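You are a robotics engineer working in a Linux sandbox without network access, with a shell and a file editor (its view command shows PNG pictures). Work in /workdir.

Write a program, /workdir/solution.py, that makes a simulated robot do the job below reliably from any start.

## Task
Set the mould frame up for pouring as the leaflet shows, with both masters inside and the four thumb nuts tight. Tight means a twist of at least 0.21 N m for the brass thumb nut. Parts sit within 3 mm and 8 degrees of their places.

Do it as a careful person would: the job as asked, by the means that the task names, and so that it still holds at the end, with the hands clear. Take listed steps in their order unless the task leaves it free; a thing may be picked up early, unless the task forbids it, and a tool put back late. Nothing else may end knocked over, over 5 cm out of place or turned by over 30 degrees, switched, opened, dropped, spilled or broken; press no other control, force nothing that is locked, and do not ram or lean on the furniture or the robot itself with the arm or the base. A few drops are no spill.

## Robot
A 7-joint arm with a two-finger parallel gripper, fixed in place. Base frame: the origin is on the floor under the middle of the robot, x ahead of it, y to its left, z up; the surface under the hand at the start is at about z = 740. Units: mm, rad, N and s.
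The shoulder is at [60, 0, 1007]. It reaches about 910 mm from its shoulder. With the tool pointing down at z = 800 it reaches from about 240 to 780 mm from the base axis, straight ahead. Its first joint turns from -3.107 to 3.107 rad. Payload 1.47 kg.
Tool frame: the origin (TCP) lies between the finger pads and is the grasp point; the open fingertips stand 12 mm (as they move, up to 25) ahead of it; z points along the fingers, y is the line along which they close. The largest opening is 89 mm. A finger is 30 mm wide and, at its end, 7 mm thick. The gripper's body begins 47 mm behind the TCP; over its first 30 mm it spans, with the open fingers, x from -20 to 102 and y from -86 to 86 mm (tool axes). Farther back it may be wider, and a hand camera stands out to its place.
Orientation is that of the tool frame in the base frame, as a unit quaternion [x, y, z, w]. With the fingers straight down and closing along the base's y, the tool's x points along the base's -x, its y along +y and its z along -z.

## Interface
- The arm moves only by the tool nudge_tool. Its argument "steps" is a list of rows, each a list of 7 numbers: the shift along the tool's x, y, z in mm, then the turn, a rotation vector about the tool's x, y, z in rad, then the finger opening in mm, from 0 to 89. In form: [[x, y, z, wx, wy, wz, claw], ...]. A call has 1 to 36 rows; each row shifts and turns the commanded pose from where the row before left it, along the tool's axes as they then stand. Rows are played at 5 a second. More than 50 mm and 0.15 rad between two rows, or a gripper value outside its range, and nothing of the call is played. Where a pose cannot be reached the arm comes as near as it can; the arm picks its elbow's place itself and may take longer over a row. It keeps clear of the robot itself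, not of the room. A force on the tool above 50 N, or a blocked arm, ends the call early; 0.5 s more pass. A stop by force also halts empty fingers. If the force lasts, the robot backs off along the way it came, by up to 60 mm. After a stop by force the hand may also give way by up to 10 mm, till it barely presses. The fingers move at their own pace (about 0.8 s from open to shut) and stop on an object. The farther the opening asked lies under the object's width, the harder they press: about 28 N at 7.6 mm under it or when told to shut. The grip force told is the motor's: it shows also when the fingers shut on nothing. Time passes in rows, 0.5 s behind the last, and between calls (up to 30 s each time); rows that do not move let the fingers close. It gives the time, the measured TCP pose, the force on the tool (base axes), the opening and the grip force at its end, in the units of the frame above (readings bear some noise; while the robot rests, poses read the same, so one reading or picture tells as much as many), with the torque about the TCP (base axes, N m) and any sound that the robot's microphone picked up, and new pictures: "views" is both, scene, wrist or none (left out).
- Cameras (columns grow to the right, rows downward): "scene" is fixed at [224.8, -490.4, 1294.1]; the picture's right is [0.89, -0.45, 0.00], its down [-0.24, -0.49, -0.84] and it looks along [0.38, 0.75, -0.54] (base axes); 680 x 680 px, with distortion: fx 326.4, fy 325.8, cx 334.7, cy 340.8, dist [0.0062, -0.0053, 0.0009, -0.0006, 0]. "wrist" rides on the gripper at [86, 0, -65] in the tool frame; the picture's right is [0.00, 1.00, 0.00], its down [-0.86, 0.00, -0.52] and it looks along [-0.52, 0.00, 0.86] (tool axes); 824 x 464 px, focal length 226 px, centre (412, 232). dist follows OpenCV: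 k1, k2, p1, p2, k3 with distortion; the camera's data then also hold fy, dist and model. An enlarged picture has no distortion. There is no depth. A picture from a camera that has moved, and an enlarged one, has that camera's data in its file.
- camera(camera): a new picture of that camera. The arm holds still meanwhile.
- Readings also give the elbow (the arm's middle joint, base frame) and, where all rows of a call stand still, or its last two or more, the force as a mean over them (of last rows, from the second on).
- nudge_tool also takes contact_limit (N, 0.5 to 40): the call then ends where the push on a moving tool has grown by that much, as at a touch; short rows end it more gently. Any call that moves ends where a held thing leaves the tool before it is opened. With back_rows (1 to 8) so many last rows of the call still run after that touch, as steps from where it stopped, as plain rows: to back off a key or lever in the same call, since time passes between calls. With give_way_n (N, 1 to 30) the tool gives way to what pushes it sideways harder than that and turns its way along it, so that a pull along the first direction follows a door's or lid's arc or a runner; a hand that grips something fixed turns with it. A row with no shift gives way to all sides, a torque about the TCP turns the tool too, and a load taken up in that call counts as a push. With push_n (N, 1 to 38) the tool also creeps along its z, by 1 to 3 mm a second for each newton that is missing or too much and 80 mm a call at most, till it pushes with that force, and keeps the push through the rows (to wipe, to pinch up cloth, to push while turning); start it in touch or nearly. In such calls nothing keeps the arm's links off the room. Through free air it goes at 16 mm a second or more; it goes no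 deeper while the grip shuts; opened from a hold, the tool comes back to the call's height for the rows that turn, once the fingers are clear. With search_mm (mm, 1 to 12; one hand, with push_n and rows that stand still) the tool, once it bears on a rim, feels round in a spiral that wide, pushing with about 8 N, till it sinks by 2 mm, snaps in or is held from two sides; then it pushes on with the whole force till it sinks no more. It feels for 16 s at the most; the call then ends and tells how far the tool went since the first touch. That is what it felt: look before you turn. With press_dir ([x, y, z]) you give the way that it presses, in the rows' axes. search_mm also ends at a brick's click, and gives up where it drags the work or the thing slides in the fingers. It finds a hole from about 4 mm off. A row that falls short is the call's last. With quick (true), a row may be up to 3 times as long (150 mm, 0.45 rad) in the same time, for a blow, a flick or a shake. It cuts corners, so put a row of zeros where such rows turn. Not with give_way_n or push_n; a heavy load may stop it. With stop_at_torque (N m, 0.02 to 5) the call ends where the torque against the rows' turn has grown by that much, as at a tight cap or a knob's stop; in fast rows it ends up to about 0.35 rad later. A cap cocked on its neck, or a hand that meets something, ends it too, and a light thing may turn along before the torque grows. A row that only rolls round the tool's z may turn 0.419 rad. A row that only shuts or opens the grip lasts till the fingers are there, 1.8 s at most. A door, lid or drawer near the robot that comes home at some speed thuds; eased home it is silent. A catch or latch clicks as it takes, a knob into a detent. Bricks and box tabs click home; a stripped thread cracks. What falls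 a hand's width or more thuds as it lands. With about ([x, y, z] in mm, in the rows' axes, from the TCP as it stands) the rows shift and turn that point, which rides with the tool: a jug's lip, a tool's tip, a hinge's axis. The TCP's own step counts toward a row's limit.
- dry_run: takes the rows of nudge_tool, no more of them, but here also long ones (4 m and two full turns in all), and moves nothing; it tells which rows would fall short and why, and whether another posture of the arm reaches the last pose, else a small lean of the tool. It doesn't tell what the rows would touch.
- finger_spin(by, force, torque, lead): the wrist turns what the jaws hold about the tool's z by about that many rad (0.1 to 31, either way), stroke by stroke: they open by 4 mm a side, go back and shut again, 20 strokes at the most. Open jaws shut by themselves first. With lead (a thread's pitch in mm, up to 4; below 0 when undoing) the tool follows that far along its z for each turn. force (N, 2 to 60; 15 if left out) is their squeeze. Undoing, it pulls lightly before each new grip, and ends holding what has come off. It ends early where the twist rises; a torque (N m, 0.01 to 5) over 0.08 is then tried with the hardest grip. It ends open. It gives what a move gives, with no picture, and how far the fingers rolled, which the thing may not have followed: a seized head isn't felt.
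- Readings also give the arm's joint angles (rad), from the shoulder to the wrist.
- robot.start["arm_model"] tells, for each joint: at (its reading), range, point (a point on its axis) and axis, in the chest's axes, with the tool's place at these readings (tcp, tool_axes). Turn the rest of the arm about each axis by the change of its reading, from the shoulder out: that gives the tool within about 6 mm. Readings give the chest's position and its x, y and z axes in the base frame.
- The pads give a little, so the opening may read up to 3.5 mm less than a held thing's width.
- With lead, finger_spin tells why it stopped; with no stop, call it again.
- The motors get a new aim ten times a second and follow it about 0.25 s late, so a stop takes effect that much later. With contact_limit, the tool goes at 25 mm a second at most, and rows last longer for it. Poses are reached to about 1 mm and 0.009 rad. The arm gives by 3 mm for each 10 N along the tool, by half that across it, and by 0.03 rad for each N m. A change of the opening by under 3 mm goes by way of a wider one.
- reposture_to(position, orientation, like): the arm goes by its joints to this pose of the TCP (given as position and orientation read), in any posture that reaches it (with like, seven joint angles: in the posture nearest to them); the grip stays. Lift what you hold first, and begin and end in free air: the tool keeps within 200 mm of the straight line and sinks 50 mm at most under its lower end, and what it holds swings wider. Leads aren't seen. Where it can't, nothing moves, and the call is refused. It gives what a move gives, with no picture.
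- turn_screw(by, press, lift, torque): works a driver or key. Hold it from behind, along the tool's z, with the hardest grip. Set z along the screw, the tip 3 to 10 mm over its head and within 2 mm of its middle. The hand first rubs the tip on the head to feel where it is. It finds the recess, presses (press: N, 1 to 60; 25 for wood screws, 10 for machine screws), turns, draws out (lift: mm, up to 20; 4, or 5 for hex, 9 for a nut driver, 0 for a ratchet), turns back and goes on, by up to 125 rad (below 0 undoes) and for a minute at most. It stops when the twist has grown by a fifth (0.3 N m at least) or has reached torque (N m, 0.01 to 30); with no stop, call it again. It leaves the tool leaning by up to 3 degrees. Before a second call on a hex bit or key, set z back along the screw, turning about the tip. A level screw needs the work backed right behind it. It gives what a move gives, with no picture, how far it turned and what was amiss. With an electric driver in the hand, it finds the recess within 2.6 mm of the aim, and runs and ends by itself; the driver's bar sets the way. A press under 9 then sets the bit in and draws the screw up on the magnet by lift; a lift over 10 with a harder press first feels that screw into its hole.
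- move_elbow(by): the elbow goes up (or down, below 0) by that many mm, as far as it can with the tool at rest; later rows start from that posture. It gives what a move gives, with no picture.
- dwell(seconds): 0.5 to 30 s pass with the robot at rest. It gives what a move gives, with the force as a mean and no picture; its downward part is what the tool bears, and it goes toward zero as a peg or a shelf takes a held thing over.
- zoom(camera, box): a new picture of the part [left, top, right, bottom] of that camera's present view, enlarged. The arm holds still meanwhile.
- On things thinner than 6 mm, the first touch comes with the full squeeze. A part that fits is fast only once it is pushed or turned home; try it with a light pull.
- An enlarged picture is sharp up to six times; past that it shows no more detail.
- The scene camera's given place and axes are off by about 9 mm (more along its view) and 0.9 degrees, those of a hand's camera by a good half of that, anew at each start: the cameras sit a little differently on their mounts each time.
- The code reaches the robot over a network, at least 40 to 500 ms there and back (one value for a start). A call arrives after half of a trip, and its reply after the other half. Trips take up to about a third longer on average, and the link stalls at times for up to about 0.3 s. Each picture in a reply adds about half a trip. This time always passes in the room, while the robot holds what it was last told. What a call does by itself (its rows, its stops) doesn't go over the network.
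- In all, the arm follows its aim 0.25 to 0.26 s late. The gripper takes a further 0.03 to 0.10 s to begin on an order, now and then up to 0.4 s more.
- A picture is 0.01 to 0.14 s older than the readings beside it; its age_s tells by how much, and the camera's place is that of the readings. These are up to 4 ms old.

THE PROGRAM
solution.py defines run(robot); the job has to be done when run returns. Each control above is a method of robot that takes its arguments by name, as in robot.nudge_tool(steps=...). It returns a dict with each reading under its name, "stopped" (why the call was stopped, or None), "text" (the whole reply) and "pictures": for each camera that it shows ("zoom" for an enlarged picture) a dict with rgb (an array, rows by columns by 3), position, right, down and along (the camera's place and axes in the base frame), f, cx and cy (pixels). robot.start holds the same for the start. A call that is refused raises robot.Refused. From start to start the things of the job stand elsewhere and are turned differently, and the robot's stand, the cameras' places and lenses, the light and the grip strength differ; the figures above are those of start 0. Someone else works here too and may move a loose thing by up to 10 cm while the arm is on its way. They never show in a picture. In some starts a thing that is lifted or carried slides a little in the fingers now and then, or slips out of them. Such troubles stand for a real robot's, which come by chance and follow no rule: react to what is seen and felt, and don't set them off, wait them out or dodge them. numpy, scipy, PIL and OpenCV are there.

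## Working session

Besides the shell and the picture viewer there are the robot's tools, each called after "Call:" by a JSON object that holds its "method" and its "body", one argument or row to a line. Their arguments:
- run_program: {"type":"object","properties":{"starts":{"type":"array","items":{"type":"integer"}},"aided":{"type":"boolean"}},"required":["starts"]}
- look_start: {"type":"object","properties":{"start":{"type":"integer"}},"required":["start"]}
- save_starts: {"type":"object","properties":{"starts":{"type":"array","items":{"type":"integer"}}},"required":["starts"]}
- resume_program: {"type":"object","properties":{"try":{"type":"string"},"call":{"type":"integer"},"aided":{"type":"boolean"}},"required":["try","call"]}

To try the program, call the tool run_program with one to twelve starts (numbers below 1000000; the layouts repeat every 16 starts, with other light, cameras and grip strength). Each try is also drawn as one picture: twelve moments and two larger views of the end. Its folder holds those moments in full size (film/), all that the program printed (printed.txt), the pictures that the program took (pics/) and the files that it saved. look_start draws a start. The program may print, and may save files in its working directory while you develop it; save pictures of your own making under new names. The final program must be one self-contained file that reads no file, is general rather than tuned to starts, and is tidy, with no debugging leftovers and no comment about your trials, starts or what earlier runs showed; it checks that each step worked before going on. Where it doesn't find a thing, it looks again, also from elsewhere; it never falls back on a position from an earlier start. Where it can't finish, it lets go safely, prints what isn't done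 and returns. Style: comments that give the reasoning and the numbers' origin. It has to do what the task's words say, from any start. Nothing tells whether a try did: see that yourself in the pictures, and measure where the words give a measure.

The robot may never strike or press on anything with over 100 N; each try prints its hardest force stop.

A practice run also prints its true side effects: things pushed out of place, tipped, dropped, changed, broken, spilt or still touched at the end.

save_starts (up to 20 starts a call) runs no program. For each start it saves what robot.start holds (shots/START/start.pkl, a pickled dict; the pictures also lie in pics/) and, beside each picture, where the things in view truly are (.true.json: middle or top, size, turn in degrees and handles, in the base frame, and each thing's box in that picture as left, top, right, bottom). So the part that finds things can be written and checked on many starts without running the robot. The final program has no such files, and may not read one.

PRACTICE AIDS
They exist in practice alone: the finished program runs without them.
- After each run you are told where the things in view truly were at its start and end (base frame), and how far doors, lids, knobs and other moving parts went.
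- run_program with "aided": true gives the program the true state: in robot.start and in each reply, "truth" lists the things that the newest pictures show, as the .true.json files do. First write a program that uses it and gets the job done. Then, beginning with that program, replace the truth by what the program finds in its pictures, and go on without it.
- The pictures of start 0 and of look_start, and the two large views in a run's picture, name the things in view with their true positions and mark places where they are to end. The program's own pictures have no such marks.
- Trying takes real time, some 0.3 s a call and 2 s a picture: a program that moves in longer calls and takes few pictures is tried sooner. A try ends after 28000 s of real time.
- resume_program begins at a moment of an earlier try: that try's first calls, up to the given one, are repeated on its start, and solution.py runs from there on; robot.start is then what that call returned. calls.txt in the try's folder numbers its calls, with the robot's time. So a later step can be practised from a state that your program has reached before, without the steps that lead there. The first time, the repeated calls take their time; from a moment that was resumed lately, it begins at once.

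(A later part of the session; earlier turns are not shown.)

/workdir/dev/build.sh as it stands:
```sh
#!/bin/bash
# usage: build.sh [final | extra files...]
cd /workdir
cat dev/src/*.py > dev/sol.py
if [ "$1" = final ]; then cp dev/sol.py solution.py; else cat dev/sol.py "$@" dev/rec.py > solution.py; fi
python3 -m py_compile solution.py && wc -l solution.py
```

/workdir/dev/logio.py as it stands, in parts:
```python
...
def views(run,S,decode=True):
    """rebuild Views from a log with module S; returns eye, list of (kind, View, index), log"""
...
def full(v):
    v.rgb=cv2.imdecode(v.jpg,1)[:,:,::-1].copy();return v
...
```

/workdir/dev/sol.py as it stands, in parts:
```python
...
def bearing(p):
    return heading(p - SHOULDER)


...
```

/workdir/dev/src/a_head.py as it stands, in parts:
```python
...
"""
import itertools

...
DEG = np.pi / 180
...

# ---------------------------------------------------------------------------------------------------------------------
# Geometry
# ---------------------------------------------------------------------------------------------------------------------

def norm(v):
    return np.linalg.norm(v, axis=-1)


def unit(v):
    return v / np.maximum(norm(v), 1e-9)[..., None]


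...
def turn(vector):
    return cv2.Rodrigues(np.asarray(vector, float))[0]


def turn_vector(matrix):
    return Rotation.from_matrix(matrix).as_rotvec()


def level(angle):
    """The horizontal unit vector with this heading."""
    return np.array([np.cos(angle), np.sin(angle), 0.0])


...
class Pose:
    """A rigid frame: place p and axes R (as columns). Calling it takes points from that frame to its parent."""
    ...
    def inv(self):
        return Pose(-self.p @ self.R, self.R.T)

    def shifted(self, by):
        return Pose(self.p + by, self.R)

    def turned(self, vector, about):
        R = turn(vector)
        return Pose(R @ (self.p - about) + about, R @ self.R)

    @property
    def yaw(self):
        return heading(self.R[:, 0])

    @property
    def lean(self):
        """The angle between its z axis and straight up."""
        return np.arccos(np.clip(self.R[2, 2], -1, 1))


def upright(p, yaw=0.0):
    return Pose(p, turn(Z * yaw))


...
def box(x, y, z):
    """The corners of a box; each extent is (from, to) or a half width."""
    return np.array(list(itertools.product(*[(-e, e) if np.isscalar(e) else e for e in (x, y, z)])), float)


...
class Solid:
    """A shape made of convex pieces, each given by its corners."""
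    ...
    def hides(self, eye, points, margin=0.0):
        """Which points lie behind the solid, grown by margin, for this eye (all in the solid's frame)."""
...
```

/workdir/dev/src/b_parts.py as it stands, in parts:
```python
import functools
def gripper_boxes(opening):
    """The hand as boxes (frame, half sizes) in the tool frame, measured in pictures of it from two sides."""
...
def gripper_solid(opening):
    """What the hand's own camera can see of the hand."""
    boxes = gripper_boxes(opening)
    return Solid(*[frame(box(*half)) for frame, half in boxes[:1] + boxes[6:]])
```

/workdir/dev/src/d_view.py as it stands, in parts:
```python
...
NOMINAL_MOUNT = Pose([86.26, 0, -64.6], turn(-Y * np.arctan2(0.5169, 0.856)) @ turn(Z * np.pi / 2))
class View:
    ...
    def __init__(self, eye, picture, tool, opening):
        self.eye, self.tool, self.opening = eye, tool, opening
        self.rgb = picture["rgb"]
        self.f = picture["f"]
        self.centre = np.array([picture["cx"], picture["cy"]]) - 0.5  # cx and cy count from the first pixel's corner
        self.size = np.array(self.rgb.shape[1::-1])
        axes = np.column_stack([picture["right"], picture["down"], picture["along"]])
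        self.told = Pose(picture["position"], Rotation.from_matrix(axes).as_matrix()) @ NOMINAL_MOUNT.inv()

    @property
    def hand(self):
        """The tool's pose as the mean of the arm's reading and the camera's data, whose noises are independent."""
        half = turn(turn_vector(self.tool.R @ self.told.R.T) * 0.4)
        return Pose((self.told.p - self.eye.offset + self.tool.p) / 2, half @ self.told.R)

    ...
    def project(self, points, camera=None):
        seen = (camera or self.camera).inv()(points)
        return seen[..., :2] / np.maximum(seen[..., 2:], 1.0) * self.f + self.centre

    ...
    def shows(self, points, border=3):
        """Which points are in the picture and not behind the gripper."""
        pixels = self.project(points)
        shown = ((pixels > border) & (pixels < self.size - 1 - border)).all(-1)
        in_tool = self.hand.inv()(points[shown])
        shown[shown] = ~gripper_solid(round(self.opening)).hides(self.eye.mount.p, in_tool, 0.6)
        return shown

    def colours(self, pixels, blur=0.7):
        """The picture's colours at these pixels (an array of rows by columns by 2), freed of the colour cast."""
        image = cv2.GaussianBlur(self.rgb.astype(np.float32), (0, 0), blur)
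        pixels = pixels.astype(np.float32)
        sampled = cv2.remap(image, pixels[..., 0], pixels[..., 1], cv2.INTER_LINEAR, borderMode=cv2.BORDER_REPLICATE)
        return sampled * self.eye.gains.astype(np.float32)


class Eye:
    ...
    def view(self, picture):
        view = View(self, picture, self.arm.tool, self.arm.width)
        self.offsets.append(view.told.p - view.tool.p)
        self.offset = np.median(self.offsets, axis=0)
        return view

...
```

View /workdir/pics/m1.png

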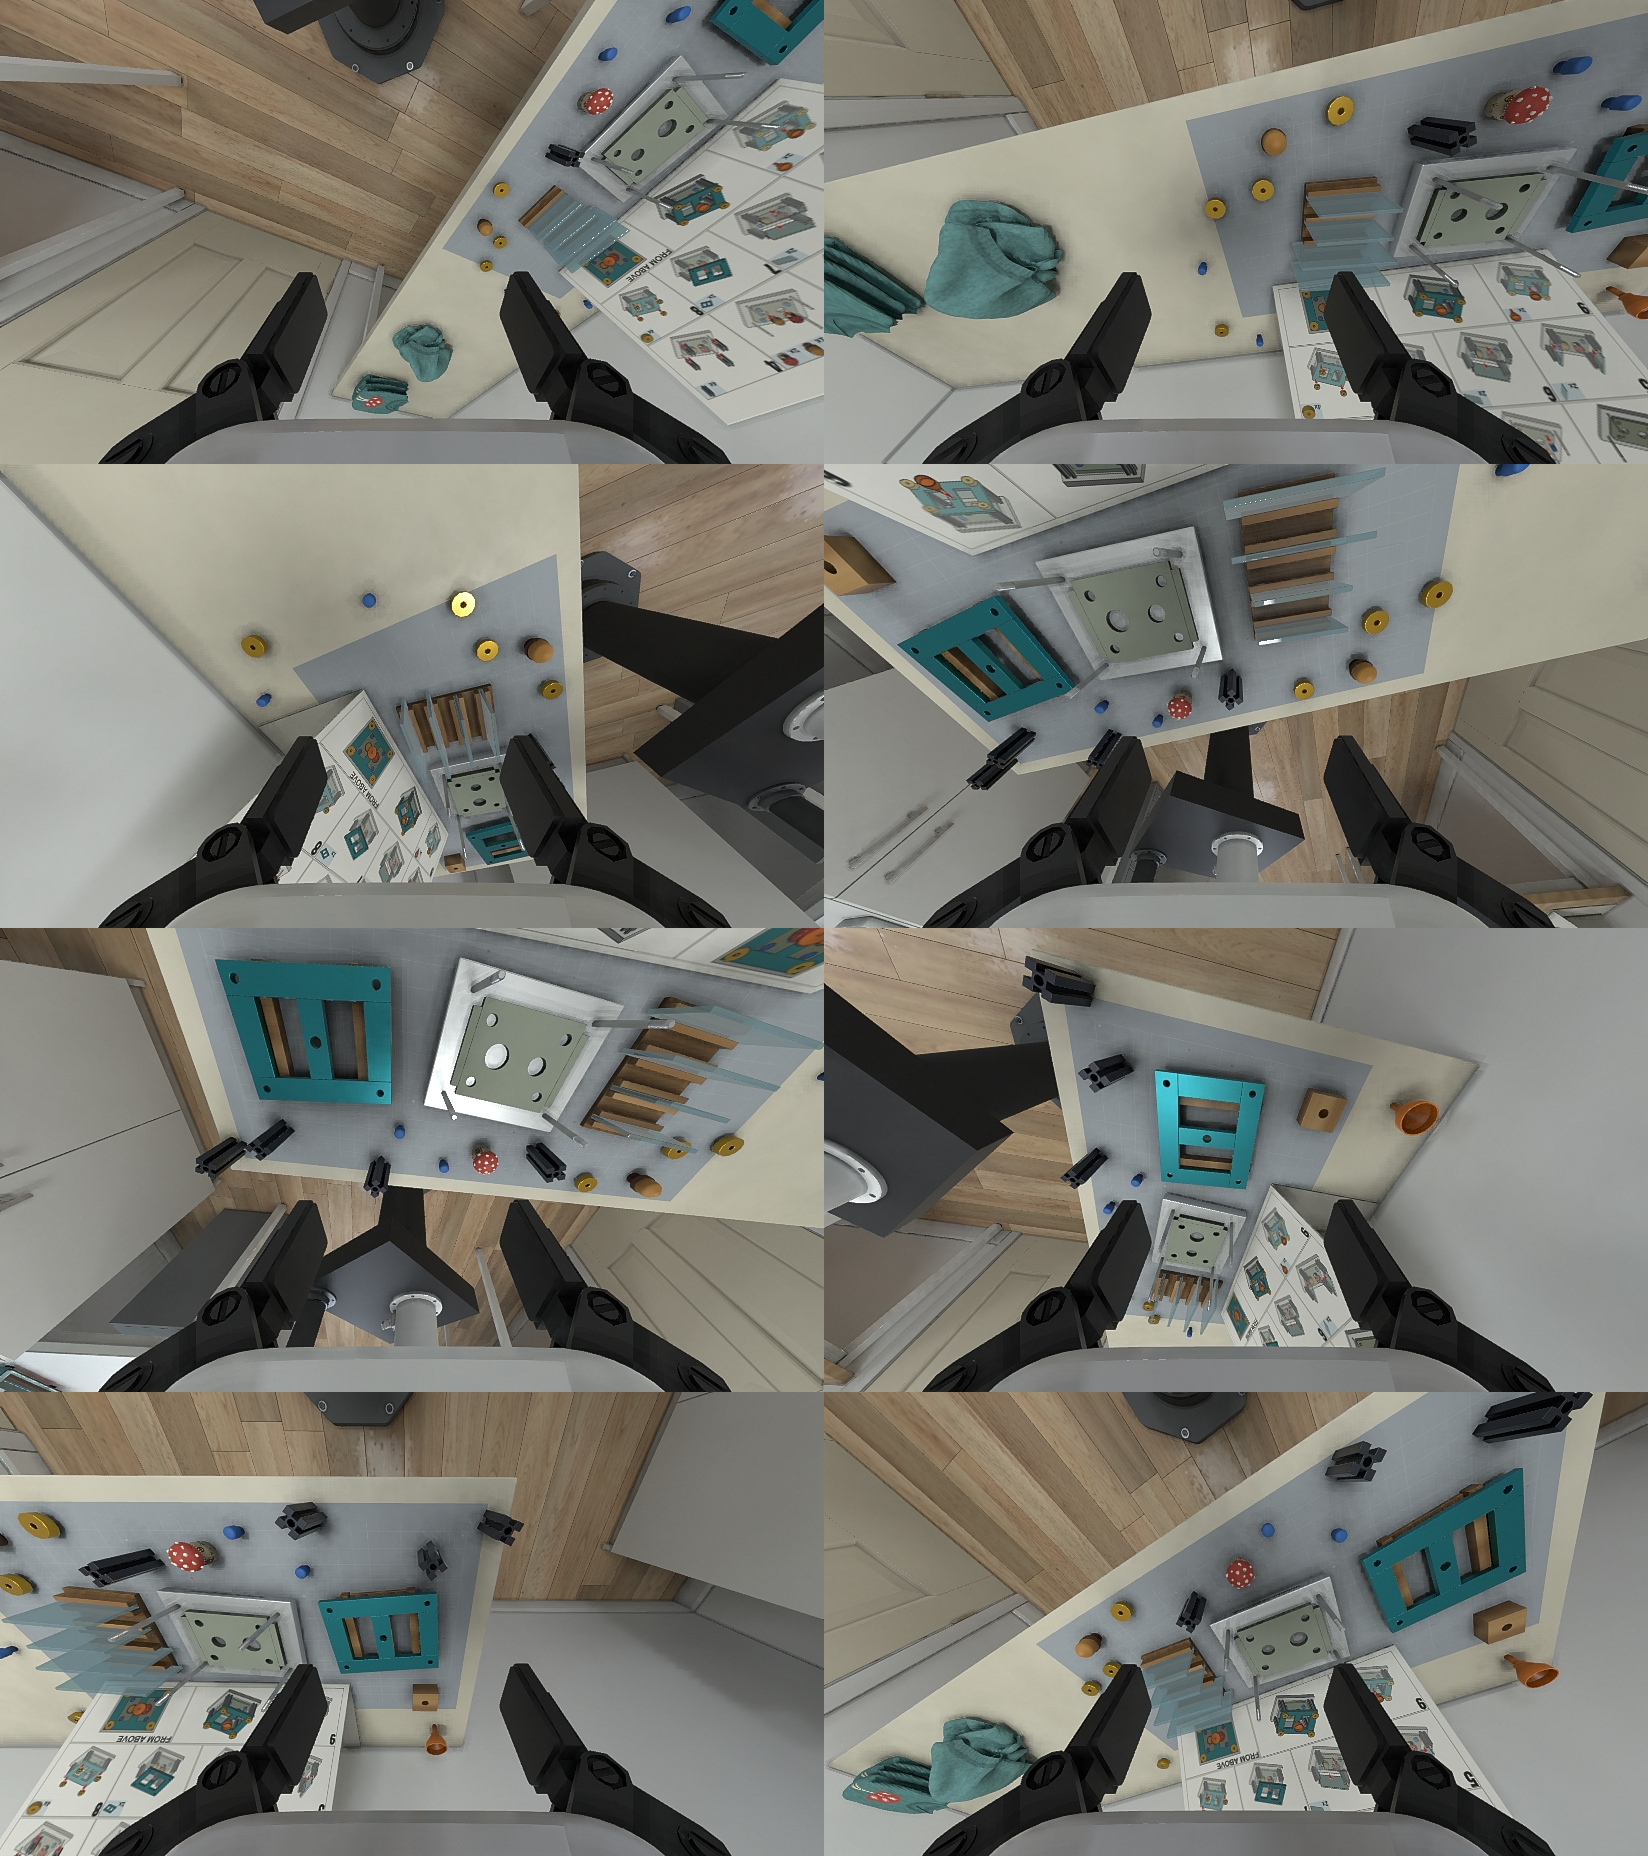

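```bash
cd /workdir/dev; cat > src/e_fit.py <<'EOF'
# ---------------------------------------------------------------------------------------------------------------------
# Fitting a thing's outline to pictures
# ---------------------------------------------------------------------------------------------------------------------

def silhouette(solid, view, pose, count=140):
    """Points on the solid's outline in this view (in the solid's frame) and the outward normals in the picture."""
    flat = [view.project(pose(piece)) for piece in solid.pieces]
    loops = [cv2.convexHull(pixels.astype(np.float32), returnPoints=False)[:, 0] for pixels in flat]
    sides = [np.roll(pixels[loop], -1, 0) - pixels[loop] for pixels, loop in zip(flat, loops)]
    outward = [unit(side[:, ::-1] * (1, -1)) for side in sides]
    spacing = max(2.0, 2 * np.ptp(np.concatenate(flat), axis=0).sum() / count)
    points, normals = [], []
    for i, (piece, loop) in enumerate(zip(solid.pieces, loops)):
        run_up = np.r_[0, np.cumsum(norm(sides[i]))]
        place = np.interp(np.arange(spacing / 2, run_up[-1], spacing), run_up, np.arange(len(run_up)))
        k, share = place.astype(int), place[:, None] % 1
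        found = piece[loop[k]] * (1 - share) + piece[np.roll(loop, -1)[k]] * share
        beside = view.project(pose(found)) + 1.5 * outward[i][k]
        free = np.ones(len(k), bool)
        for j in range(len(loops)):
            if j != i:
                free &= ((beside[:, None] - flat[j][loops[j]]) * outward[j]).sum(2).max(1) > 0
        points.append(found[free])
        normals.append(outward[i][k][free])
    return np.concatenate(points), np.concatenate(normals)


def face_edges(rim, view, pose):
    """The edges of a top face: points, outward normals in the picture, and whether a side wall shows beyond each."""
    points, outward, depth = rim
    pixels = view.project(pose(points))
    normals = unit(view.project(pose(points + 0.1 * np.cross(Z, outward))) - pixels)[:, ::-1] * (1, -1)
    normals *= np.sign(((view.project(pose(points + 0.1 * outward)) - pixels) * normals).sum(1))[:, None]
    wall = ((view.project(pose(points - Z * depth)) - pixels) * normals).sum(1)
    clear = (wall < 0.5) | (wall > 3)  # a thinner strip of wall would blur two edges into one
    return points[clear], normals[clear], wall[clear] > 3


class Trace:
    """How much the picture looks like the thing's edge, along lines across each point of its expected outline."""

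    def __init__(self, kind, view, pose, reach, hiders=()):
        if kind.rim is not None:
            points, normals, walled = face_edges(kind.rim, view, pose)
        else:
            points, normals = silhouette(kind.solid, view, pose, kind.samples)
            walled = np.zeros(len(points), bool)
        self.view, self.expected = view, len(points)
        camera = view.camera
        shown = view.shows(pose(points))
        for solid, place in hiders:
            back = place.inv()
            shown[shown] = ~solid.hides(back(camera.p), (back @ pose)(points[shown]), 0.3)
        self.points, self.normals, walled = points[shown], normals[shown], walled[shown]
        self.pixels = view.project(pose(self.points))
        self.scale = view.f / max(camera.inv()(pose(kind.solid.middle))[2], 40.0)  # pixels for each mm
        self.half = int(2 * np.clip(reach * self.scale, 4, 200))  # the lines are sampled at half pixels
        self.strength = np.zeros((0, 2 * self.half + 1))
        if len(self.points):
            steps = np.arange(-self.half - 6, self.half + 7) / 2
            colours = view.colours(self.pixels[:, None] + self.normals[:, None] * steps[:, None])
            inner, outer = colours[:, 4:-8], colours[:, 8:-4]
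            change = np.where(walled[:, None], (inner - outer).mean(2), norm(inner - outer) / 1.5)
            change = np.maximum(change, 0) / ((inner + outer).mean(2) / 2 + 20)
            like = kind.likeness(colours)
            own = like[:, :-12] * np.where(walled[:, None], 1, 1 - 0.8 * like[:, 12:])
            self.change = change
            self.strength = change / (change + 0.06) * own

    def offsets(self, pose, camera=None):
        return ((self.view.project(pose(self.points), camera) - self.pixels) * self.normals).sum(1)

    def snap(self, pose, window):
        """Picks, on each line, the best edge within window mm of where this pose puts it."""
        steps = np.arange(-self.half, self.half + 1) / 2
        self.edge, self.weight = np.zeros(len(self.points)), np.zeros(len(self.points))
        if len(self.points):
            away = (steps - self.offsets(pose)[:, None]) / max(window * self.scale, 2.0)
            c = self.change
            peaks = (c[:, 1:-1] >= c[:, :-2]) & (c[:, 1:-1] > c[:, 2:])
            score = (self.strength * np.sqrt(c) * np.maximum(1 - away ** 2 / 2, 0))[:, 1:-1] * peaks
            row, k = np.arange(len(c)), score.argmax(1) + 1
            before, at, after = c[row, k - 1], c[row, k], c[row, k + 1]
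            self.edge = steps[k] + 0.25 * (after - before) / np.maximum(2 * at - before - after, 1e-6)
            self.weight = np.clip((self.strength[row, k] - 0.25) / 0.3, 0, 1) * (score.max(1) > 0)

    def misses(self, pose, camera=None):
        """How far the picked edges are from the pose's outline, in units of what a good fit leaves."""
        return (self.offsets(pose, camera) - self.edge) / np.hypot(0.6, 0.12 * self.scale)


def search_lines(traces, slopes):
    """The change of pose, in units of its spread, that puts most of the outline on edges: a shrinking random search."""
    generator = np.random.default_rng(0)
    free = slopes[0].shape[1]
    tries = np.r_[np.zeros((1, free)), generator.uniform(-2.2, 2.2, (1499, free))]
    for size in (0.5, 0.25, 0.12, 0.06, 0.03):
        score = -0.004 * (tries ** 2).sum(1) * sum(len(slope) for slope in slopes)
        for trace, slope in zip(traces, slopes):
            if len(slope):
                width = 2 * int(np.median(norm(slope)) * size * 0.7) + 3
                soft = cv2.blur(cv2.dilate(trace.strength.astype(np.float32), np.ones((1, width))), (width, 1))
                k = np.clip((tries @ slope.T * 2 + trace.half + 0.5).astype(int), 0, 2 * trace.half)
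                score += soft[np.arange(len(slope)), k].sum(1)
        best = tries[np.argsort(-score)[:20]]
        tries = np.r_[best, np.repeat(best, 30, 0) + generator.normal(0, size / 2, (600, free))]
    return best[0]


class Fit:
    """A thing's pose from its outline in one or more views.

    spread is how far the guess may be off along and about the given axes (0: not at all), turning about pivot.
    quality is the share of the visible outline that lies on edges, seen the share of the outline that is visible.
    """

    def __init__(self, kind, views, guess, spread, axes=np.eye(3), pivot=None, hiders=()):
        spread = np.array(spread, float)
        basis = np.diag(spread)[spread > 0]
        pivot = guess(kind.solid.middle) if pivot is None else pivot

        def posed(change):
            move = change @ basis
            return guess.turned(axes @ move[3:], pivot).shifted(axes @ move[:3])

        change, steps = np.zeros(len(basis)), 0.01 * np.eye(len(basis))
        reach = 2.5 * (spread[:3].max() + spread[3:].max() * norm(guess(kind.solid.corners) - pivot).max())
        traces = [Trace(kind, view, guess, reach, hiders) for view in views]
        if len(basis):
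            change = search_lines(traces, [np.array([t.offsets(posed(s)) * 100 for s in steps]).T for t in traces])
        for window in (0.5 + 0.05 * reach, 0.5, 0.35):
            traces = [Trace(kind, view, posed(change), 1.5 * window, hiders) for view in views]
            for trace in traces:
                trace.snap(posed(change), window)
            weight = np.concatenate([trace.weight for trace in traces])
            misses = np.array([np.concatenate([trace.misses(posed(change + s)) for trace in traces])
                               for s in [0, *steps]])
            slope, step = (misses[1:] - misses[0]).T * 100, np.zeros(len(basis))
            for _ in range(8):
                # Neighbouring points share their errors, so that five of them count as one.
                trust = 0.2 * weight / (1 + (misses[0] + slope @ step) ** 2)
                step = -np.linalg.solve(slope.T * trust @ slope + np.eye(len(basis)), slope.T * trust @ misses[0] + change)
            change = change + step
        self.pose, self.traces = posed(change), traces
        self.seen = len(weight) / max(sum(trace.expected for trace in traces), 1)
        self.quality = float(((abs(misses[0] + slope @ step) < 2) & (weight > 0.3)).sum() / max(len(weight), 12))


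def top_view(view, centre, half, step=1.0):
    """The picture laid on the level plane through centre, as rows of y and columns of x, and where it shows it."""
    ticks = np.arange(-half, half + step / 2, step)
    points = centre + ticks[None, :, None] * X + ticks[:, None, None] * Y
    pixels = view.project(points)
    shown = cv2.remap(view.open_part, *pixels.astype(np.float32).transpose(2, 0, 1), cv2.INTER_NEAREST) > 0
    shrink = step * view.f / norm(view.camera.p - centre)
    return view.colours(pixels, max(0.5, 0.4 * shrink)), shown


def best_match(image, step, pattern, half, yaws):
    """Where and how turned the pattern (a function of points) best matches a top view: score, shift and yaw."""
    ticks = np.arange(-int(half / step), int(half / step) + 1) * step
    points = ticks[None, :, None] * X + ticks[:, None, None] * Y
    found = []
    for yaw in yaws:
        scores = cv2.matchTemplate(image.astype(np.float32), pattern(points @ turn(Z * yaw)).astype(np.float32),
                                   cv2.TM_CCOEFF_NORMED)
        row, column = np.unravel_index(scores.argmax(), scores.shape)
        middle = (len(scores) - 1) / 2
        found.append((scores.max(), np.array([column - middle, row - middle, 0]) * step, yaw))
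    return max(found, key=lambda match: match[0])


EOF
python3 - <<'EOF'
s=open('src/d_view.py').read()
s=s.replace('''    def colours(self''','''    @property
    def open_part(self):
        """A mask of the pixels that the gripper leaves free."""
        mask = np.ones(self.rgb.shape[:2], np.uint8)
        for piece in gripper_solid(round(self.opening)).pieces:
            cv2.fillConvexPoly(mask, cv2.convexHull(self.project(piece, self.eye.mount).astype(np.int32)), 0)
        return cv2.erode(mask, np.ones((5, 5)))

    def colours(self''')
s=s.replace('''        self.told = Pose(picture["position"], Rotation.from_matrix(axes).as_matrix()) @ NOMINAL_MOUNT.inv()
''','''        self.told = Pose(picture["position"], Rotation.from_matrix(axes).as_matrix()) @ NOMINAL_MOUNT.inv()
        self.axes = turn(turn_vector(tool.R @ self.told.R.T) / 2) @ self.told.R
''').replace('''        half = turn(turn_vector(self.tool.R @ self.told.R.T) * 0.4)
''','').replace('half @ self.told.R','self.axes')
open('src/d_view.py','w').write(s)
s=open('src/a_head.py').read().replace('import itertools','import functools\nimport itertools');open('src/a_head.py','w').write(s)
s=open('src/b_parts.py').read().replace('import functools\n','''# ---------------------------------------------------------------------------------------------------------------------
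# The hand and the things of the job
# ---------------------------------------------------------------------------------------------------------------------

''')
s+='''def rim(height, depth, outlines=(), holes=(), spacing=3.0):
    """Points along the edges of a level face, the way out of the face at each, and how deep its side walls go.

    An outline is a list of corners with the face on its left; a hole is (x, y, radius).
    """
    points, outward = [], []
    for corners in outlines:
        corners = np.array([(*corner, height) for corner in corners], float)
        for a, b in zip(corners, np.roll(corners, -1, 0)):
            n = max(2, int(norm(b - a) / spacing))
            points += [a + (b - a) * (i + 1) / (n + 1) for i in range(n)]
            outward += [np.cross(unit(b - a), Z)] * n
    for x, y, radius in holes:
        n = max(16, int(2 * np.pi * radius / spacing))
        for angle in np.arange(n) * 2 * np.pi / n:
            points.append((x, y, height) + radius * level(angle))
            outward.append(-level(angle))
    return np.array(points), np.array(outward), depth


def mirrored(*corners):
    """The whole outline of a shape with two mirror lines, from its corners in the first quadrant."""
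    half = list(corners) + [(-x, y) for x, y in corners[::-1]]
    return half + [(-x, -y) for x, y in half]


def chroma(colours):
    """Red and blue against green, as logarithms: these don't change with the brightness."""
    logs = np.log(colours + 6.0)
    return logs[..., 0] - logs[..., 1], logs[..., 2] - logs[..., 1]


def ramp(value, zero, one):
    return np.clip((value - zero) / (one - zero), 0, 1)


def any_colour(colours):
    return np.full(colours.shape[:-1], 0.62)


class Kind:
    samples = 140
    rim = None

    def __init__(self, name, solid, likeness, **more):
        self.name, self.solid, self.likeness = name, solid, likeness
        self.__dict__.update(more)


FLOOR_TOP = 24.0
KEY_HOLES = [(x, y) for x in (-40, 40) for y in (-30, 30)]
FLOOR_HOLES = [(x, y, 5.5) for x, y in KEY_HOLES] + [(-22, 0, 12.5), (24, 0, 9.5)]
FLOOR = Kind("mould frame base", Solid(box(61.9, 46.9, (16, 24))), None,
             rim=rim(FLOOR_TOP, 8, [mirrored((61.9, 38.4), (53.4, 38.4), (53.4, 46.9))], FLOOR_HOLES))


'''
open('src/b_parts.py','w').write(s)
s=open('src/e_fit.py').read()
s=s.replace('''            like = kind.likeness(colours)
            own = like[:, :-12] * np.where(walled[:, None], 1, 1 - 0.8 * like[:, 12:])
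            self.change = change
            self.strength = change / (change + 0.06) * own
''','''            self.change, self.strength = change, change / (change + 0.06)
            if kind.likeness:
                like = kind.likeness(colours)
                self.strength *= like[:, :-12] * np.where(walled[:, None], 1, 1 - 0.8 * like[:, 12:])
''')
open('src/e_fit.py','w').write(s)
EOF
cat > src/f_find.py <<'EOF'
# ---------------------------------------------------------------------------------------------------------------------
# Finding the base, and calibrating the camera on it
# ---------------------------------------------------------------------------------------------------------------------

def on_floor(points):
    x, y = abs(points[..., 0]), abs(points[..., 1])
    inside = (x < 53.4) & (y < 46.9) | (x < 61.9) & (y < 38.4)
    for hole_x, hole_y, radius in FLOOR_HOLES:
        inside &= norm(points[..., :2] - (hole_x, hole_y)) > radius
    return inside


def spot_base(view, near, within, depth_error=0.0):
    """Finds the base by its olive floor, which is greener than the bare metal and the mat round it."""
    image, shown = top_view(view, near + Z * FLOOR_TOP, within + 80, 2.5)
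    red, blue = chroma(image)
    green = -red - blue
    green -= np.median(green[shown]) if shown.any() else 0
    # The top plate and the walls are far greener than the floor, and would drown it.
    green = np.where(shown & (green < 0.3) & (red > -0.2), np.maximum(green, -0.05), 0)
    green += np.random.default_rng(0).normal(0, 0.02, green.shape)  # so that blank patches match nothing
    _, shift, yaw = best_match(green, 2.5, on_floor, 75, np.arange(0, 180, 5) * DEG)
    tilt = depth_error / 1000
    fits = [Fit(FLOOR, [view], upright(near + shift, yaw + flip), (2, 2, depth_error, tilt, tilt, 0.03),
                axes=view_axes(view, near + shift) if depth_error else np.eye(3)) for flip in (0, np.pi)]
    return max(fits, key=lambda fit: fit.quality)


def view_axes(view, target):
    return np.column_stack([X, Y, unit(view.camera.p - target)])


def calibrate(eye, fits, base):
    """The camera's mount and the base's pose that agree best with the floor's edges in all these views.

    Each view's pose may be off by its own noise, about 0.1 mm and 0.6 mrad. The mount is told to be off by a few mm
    and half a degree, more along the view; the table is told to be at about z = 740.
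    """
    traces = [fit.traces[0] for fit in fits]
    spread = np.r_[5, 5, 15, 0.01, 0.01, 0.01, 50, 50, 3, 0.5, np.tile([0.1] * 3 + [0.0006] * 3, len(traces))]

    def unpack(values):
        v = values * spread
        mount = NOMINAL_MOUNT @ Pose(v[:3], turn(v[3:6]))
        place = upright(np.r_[base.p[:2], 740] + v[6:9], base.yaw + v[9])
        return mount, place, [Pose(e[:3], turn(e[3:])) for e in v[10:].reshape(-1, 6)]

    def misses(values, i):
        mount, place, noise = unpack(values)
        return traces[i].misses(place, traces[i].view.hand @ noise[i] @ mount)

    trusts = [0.5 * t.weight / (1 + t.misses(fit.pose, fit.camera) ** 2) for t, fit in zip(traces, fits)]
    values, steps = np.zeros(len(spread)), 1e-3 * np.eye(len(spread))
    for _ in range(4):
        matrix, vector = np.eye(len(values)), values.copy()
        for i, trust in enumerate(trusts):
            own = np.r_[0:10, 10 + 6 * i:16 + 6 * i]
            miss = misses(values, i)
            slope = np.array([misses(values + steps[k], i) - miss for k in own]) * 1e3
            matrix[np.ix_(own, own)] += slope * trust @ slope.T
            vector[own] += slope * trust @ miss
        values -= np.linalg.solve(matrix, vector)
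    eye.mount, place, _ = unpack(values)
    calibrate.dbg = values, spread, np.sqrt(np.diag(np.linalg.inv(matrix)))*spread
    return place, np.sqrt(np.mean(values[10:] ** 2))


EOF
python3 - <<'EOF'
s=open('src/e_fit.py').read()
s=s.replace("        self.pose, self.traces = posed(change), traces\n","        self.pose, self.traces, self.camera = posed(change), traces, views[0].camera\n")
s=s.replace("axes=np.eye(3), pivot=None, hiders=()):","axes=np.eye(3), pivot=None, hiders=(), shifts=None):")
s=s.replace(".shifted(axes @ move[:3])",".shifted((axes if shifts is None else shifts) @ move[:3])")
open('src/e_fit.py','w').write(s)
s=open('src/f_find.py').read()
s=s.replace("axes=view_axes(view, near + shift) if depth_error else np.eye(3))","shifts=np.column_stack([X, Y, unit(view.camera.p - near - shift)]))")
s=s[:s.index('def view_axes')]+s[s.index('def calibrate'):]
open('src/f_find.py','w').write(s)
EOF
./build.sh; cat > o_cal.py <<'EOF'
from logio import *
import sol as S,time,sys,pickle
out={}
for s in (1,4,7,12,14,15):
    eye,V,L=views(f'8_{s}',S);t=time.time()
    tb=[t for t in L[0][2]['truth'] if 'base' in t['name']][0]
    v=V[0];near=S.SHOULDER+S.level(S.bearing(v.tool.p))*420;near[2]=740
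    f=S.spot_base(v,near,400,12);print(s,tb['centre'],tb['yaw'],f.pose.p,round(f.pose.yaw/S.DEG,1),round(f.quality,2),round(f.seen,2),round(time.time()-t,1))
    base=S.upright([*f.pose.p[:2],740],f.pose.yaw);fits=[]
    for v in V[2:17:2]:
        f=S.spot_base(v,base.p,25,12 if len(fits)<1 else 3);fits.append(f)
        base,r=S.calibrate(eye,fits,base);val,sp,sd=S.calibrate.dbg
        if len(fits) in (1,5,8): print('  ',round(f.quality,2),round(f.seen,2),(val*sp)[:3],(val*sp)[3:6]*1000,base.p,round(base.yaw/S.DEG,2),r.round(2),sd[:3],sd[3:6]*1000,sd[8].round(2))
    print('  ',val[10:].reshape(-1,6).std(0),[round(f.quality,2) for f in fits],round(time.time()-t,1))
    out[s]=(eye.mount.p,eye.mount.R,base.p,base.yaw)
pickle.dump(out,open('cal8.pkl','wb'))
EOF
OMP_NUM_THREADS=1 timeout 500 python3 o_cal.py
```

```text
697 solution.py
1 [380.0, 338.0, 788.0] -51.0 [359.85 339.19 750.1 ] -50.8 0.83 1.0 0.1
   0.97 1.0 [  0.03   0.72 -13.15] [ 3.16 -3.65 -2.21] [373.24 341.68 739.42] -50.61 0.01 [4.98 4.88 4.44] [2.7  5.77 8.71] 2.92
   0.97 1.0 [ -4.5    4.02 -11.19] [-1.26 -8.56 -1.54] [379.86 337.78 740.87] -50.72 0.54 [0.27 0.29 0.28] [0.96 1.1  1.31] 0.31
   0.96 1.0 [ -4.49   4.11 -11.32] [-0.88 -8.66 -1.88] [379.81 337.78 740.87] -50.72 0.57 [0.19 0.24 0.21] [0.86 0.83 1.03] 0.22
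   [0.48 0.51 0.86 0.61 0.53 0.26] [0.97, 0.95, 0.97, 0.95, 0.97, 0.98, 0.99, 0.96] 0.9
4 [458.0, -43.0, 788.0] -88.0 [442.55 -43.22 757.06] -89.9 0.84 1.0 0.1
   0.93 1.0 [ 0.06 -0.72  8.54] [-12.35  -3.74  -2.2 ] [455.69 -43.69 740.43] -88.6 0.03 [4.98 4.88 4.45] [2.6  5.74 8.64] 2.92
   0.91 1.0 [-1.2   1.33  9.79] [-12.95   1.47  -6.81] [457.84 -42.61 740.56] -88.3 0.42 [0.23 0.26 0.27] [0.88 1.02 1.26] 0.3
   0.97 1.0 [-1.09  1.27  9.81] [-12.88   1.29  -6.62] [457.77 -42.69 740.5 ] -88.32 0.65 [0.17 0.21 0.2 ] [0.78 0.79 1.  ] 0.22
   [0.6  0.85 0.64 0.84 0.49 0.27] [0.93, 0.83, 0.92, 0.95, 0.91, 0.96, 0.86, 0.97] 0.9
7 [329.0, 408.0, 788.0] -47.0 [323.64 407.3  758.21] -45.1 0.87 1.0 0.1
   0.94 1.0 [ 0.   -0.39  4.29] [1.94 4.72 2.8 ] [331.72 412.21 740.22] -46.68 0.01 [4.98 4.88 4.42] [2.59 5.87 8.76] 2.92
   0.98 1.0 [-2.04 -2.26  0.71] [8.61 4.71 3.45] [328.89 408.1  739.98] -46.76 0.66 [0.25 0.28 0.28] [0.97 1.07 1.28] 0.31
   0.88 1.0 [-2.04 -2.07  0.49] [9.49 4.75 2.4 ] [328.77 408.12 740.1 ] -46.69 0.69 [0.18 0.23 0.21] [0.84 0.8  1.01] 0.22
   [0.69 0.82 0.9  0.72 0.53 0.26] [0.94, 0.96, 0.9, 0.89, 0.98, 0.97, 0.96, 0.88] 0.9
12 [396.0, 378.0, 788.0] -136.0 [390.45 369.68 757.82] -135.9 0.82 1.0 0.1
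   0.95 1.0 [-0.06  0.33 -7.01] [ 0.27 -1.49 -0.86] [399.   379.75 739.7 ] -135.77 0.0 [4.98 4.88 4.48] [3.03 5.91 8.73] 2.92
   0.98 1.0 [ 1.33 -2.64 -9.12] [-1.56 -5.52 -0.43] [396.16 378.48 740.46] -135.82 0.76 [0.26 0.28 0.28] [0.93 1.08 1.27] 0.31
   0.97 1.0 [ 1.24 -2.57 -9.29] [-1.46 -5.63  0.29] [396.1  378.37 740.43] -135.87 0.83 [0.19 0.23 0.21] [0.82 0.81 1.01] 0.23
   [0.7  1.14 0.97 1.03 0.49 0.28] [0.95, 0.96, 0.97, 0.96, 0.98, 0.98, 1.0, 0.97] 0.8
14 [479.0, 371.0, 788.0] -50.0 [470.73 368.59 745.92] -49.9 0.92 1.0 0.1
   0.95 1.0 [-0.01  0.24 -4.18] [ 0.54 -0.22 -0.13] [473.69 370.66 739.81] -50.02 0.0 [4.98 4.88 4.43] [2.93 5.64 8.7 ] 2.92
   0.99 1.0 [-0.11  3.19 -1.18] [-5.25 -4.16  2.69] [479.06 370.75 740.28] -50.22 0.57 [0.22 0.28 0.28] [0.91 0.96 1.25] 0.3
   0.97 1.0 [-0.07  3.41 -1.26] [-4.43 -4.79  2.5 ] [478.97 370.71 740.41] -50.22 0.74 [0.17 0.23 0.21] [0.82 0.76 0.99] 0.22
   [0.54 0.9  0.9  1.06 0.39 0.26] [0.95, 0.97, 0.95, 0.97, 0.99, 0.99, 1.0, 0.97] 0.8
15 [479.0, 27.0, 788.0] -83.0 [474.36  24.9  756.08] 96.2 0.81 1.0 0.1
   0.96 1.0 [-4051.16  1121.76 -7052.67] [  939.73 17886.56 39156.48] [102753.01 395616.57    287.32] 48.89 379.37 [4.99 4.98 9.48] [0.83 2.38 4.47] 2.96
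   0.0 0.0 [ 308.5  -109.55  320.23] [-954.48  440.52  286.5 ] [-342651.83   54069.12     776.7 ] 173.61 10.51 [5.   4.9  4.67] [0.61 0.64 0.63] 2.92
   0.0 0.0 [ 281.6  -202.63  115.26] [-884.79  672.04  134.22] [-339264.72  -40651.72     789.04] -170.68 6.34 [5.   4.89 4.86] [0.61 0.63 0.64] 2.92
   [ 0.21  0.35  0.17 14.09  2.69  2.16] [0.96, 0.0, 0.0, 0.0, 0.0, 0.0, 0.0, 0.0] 0.6
```

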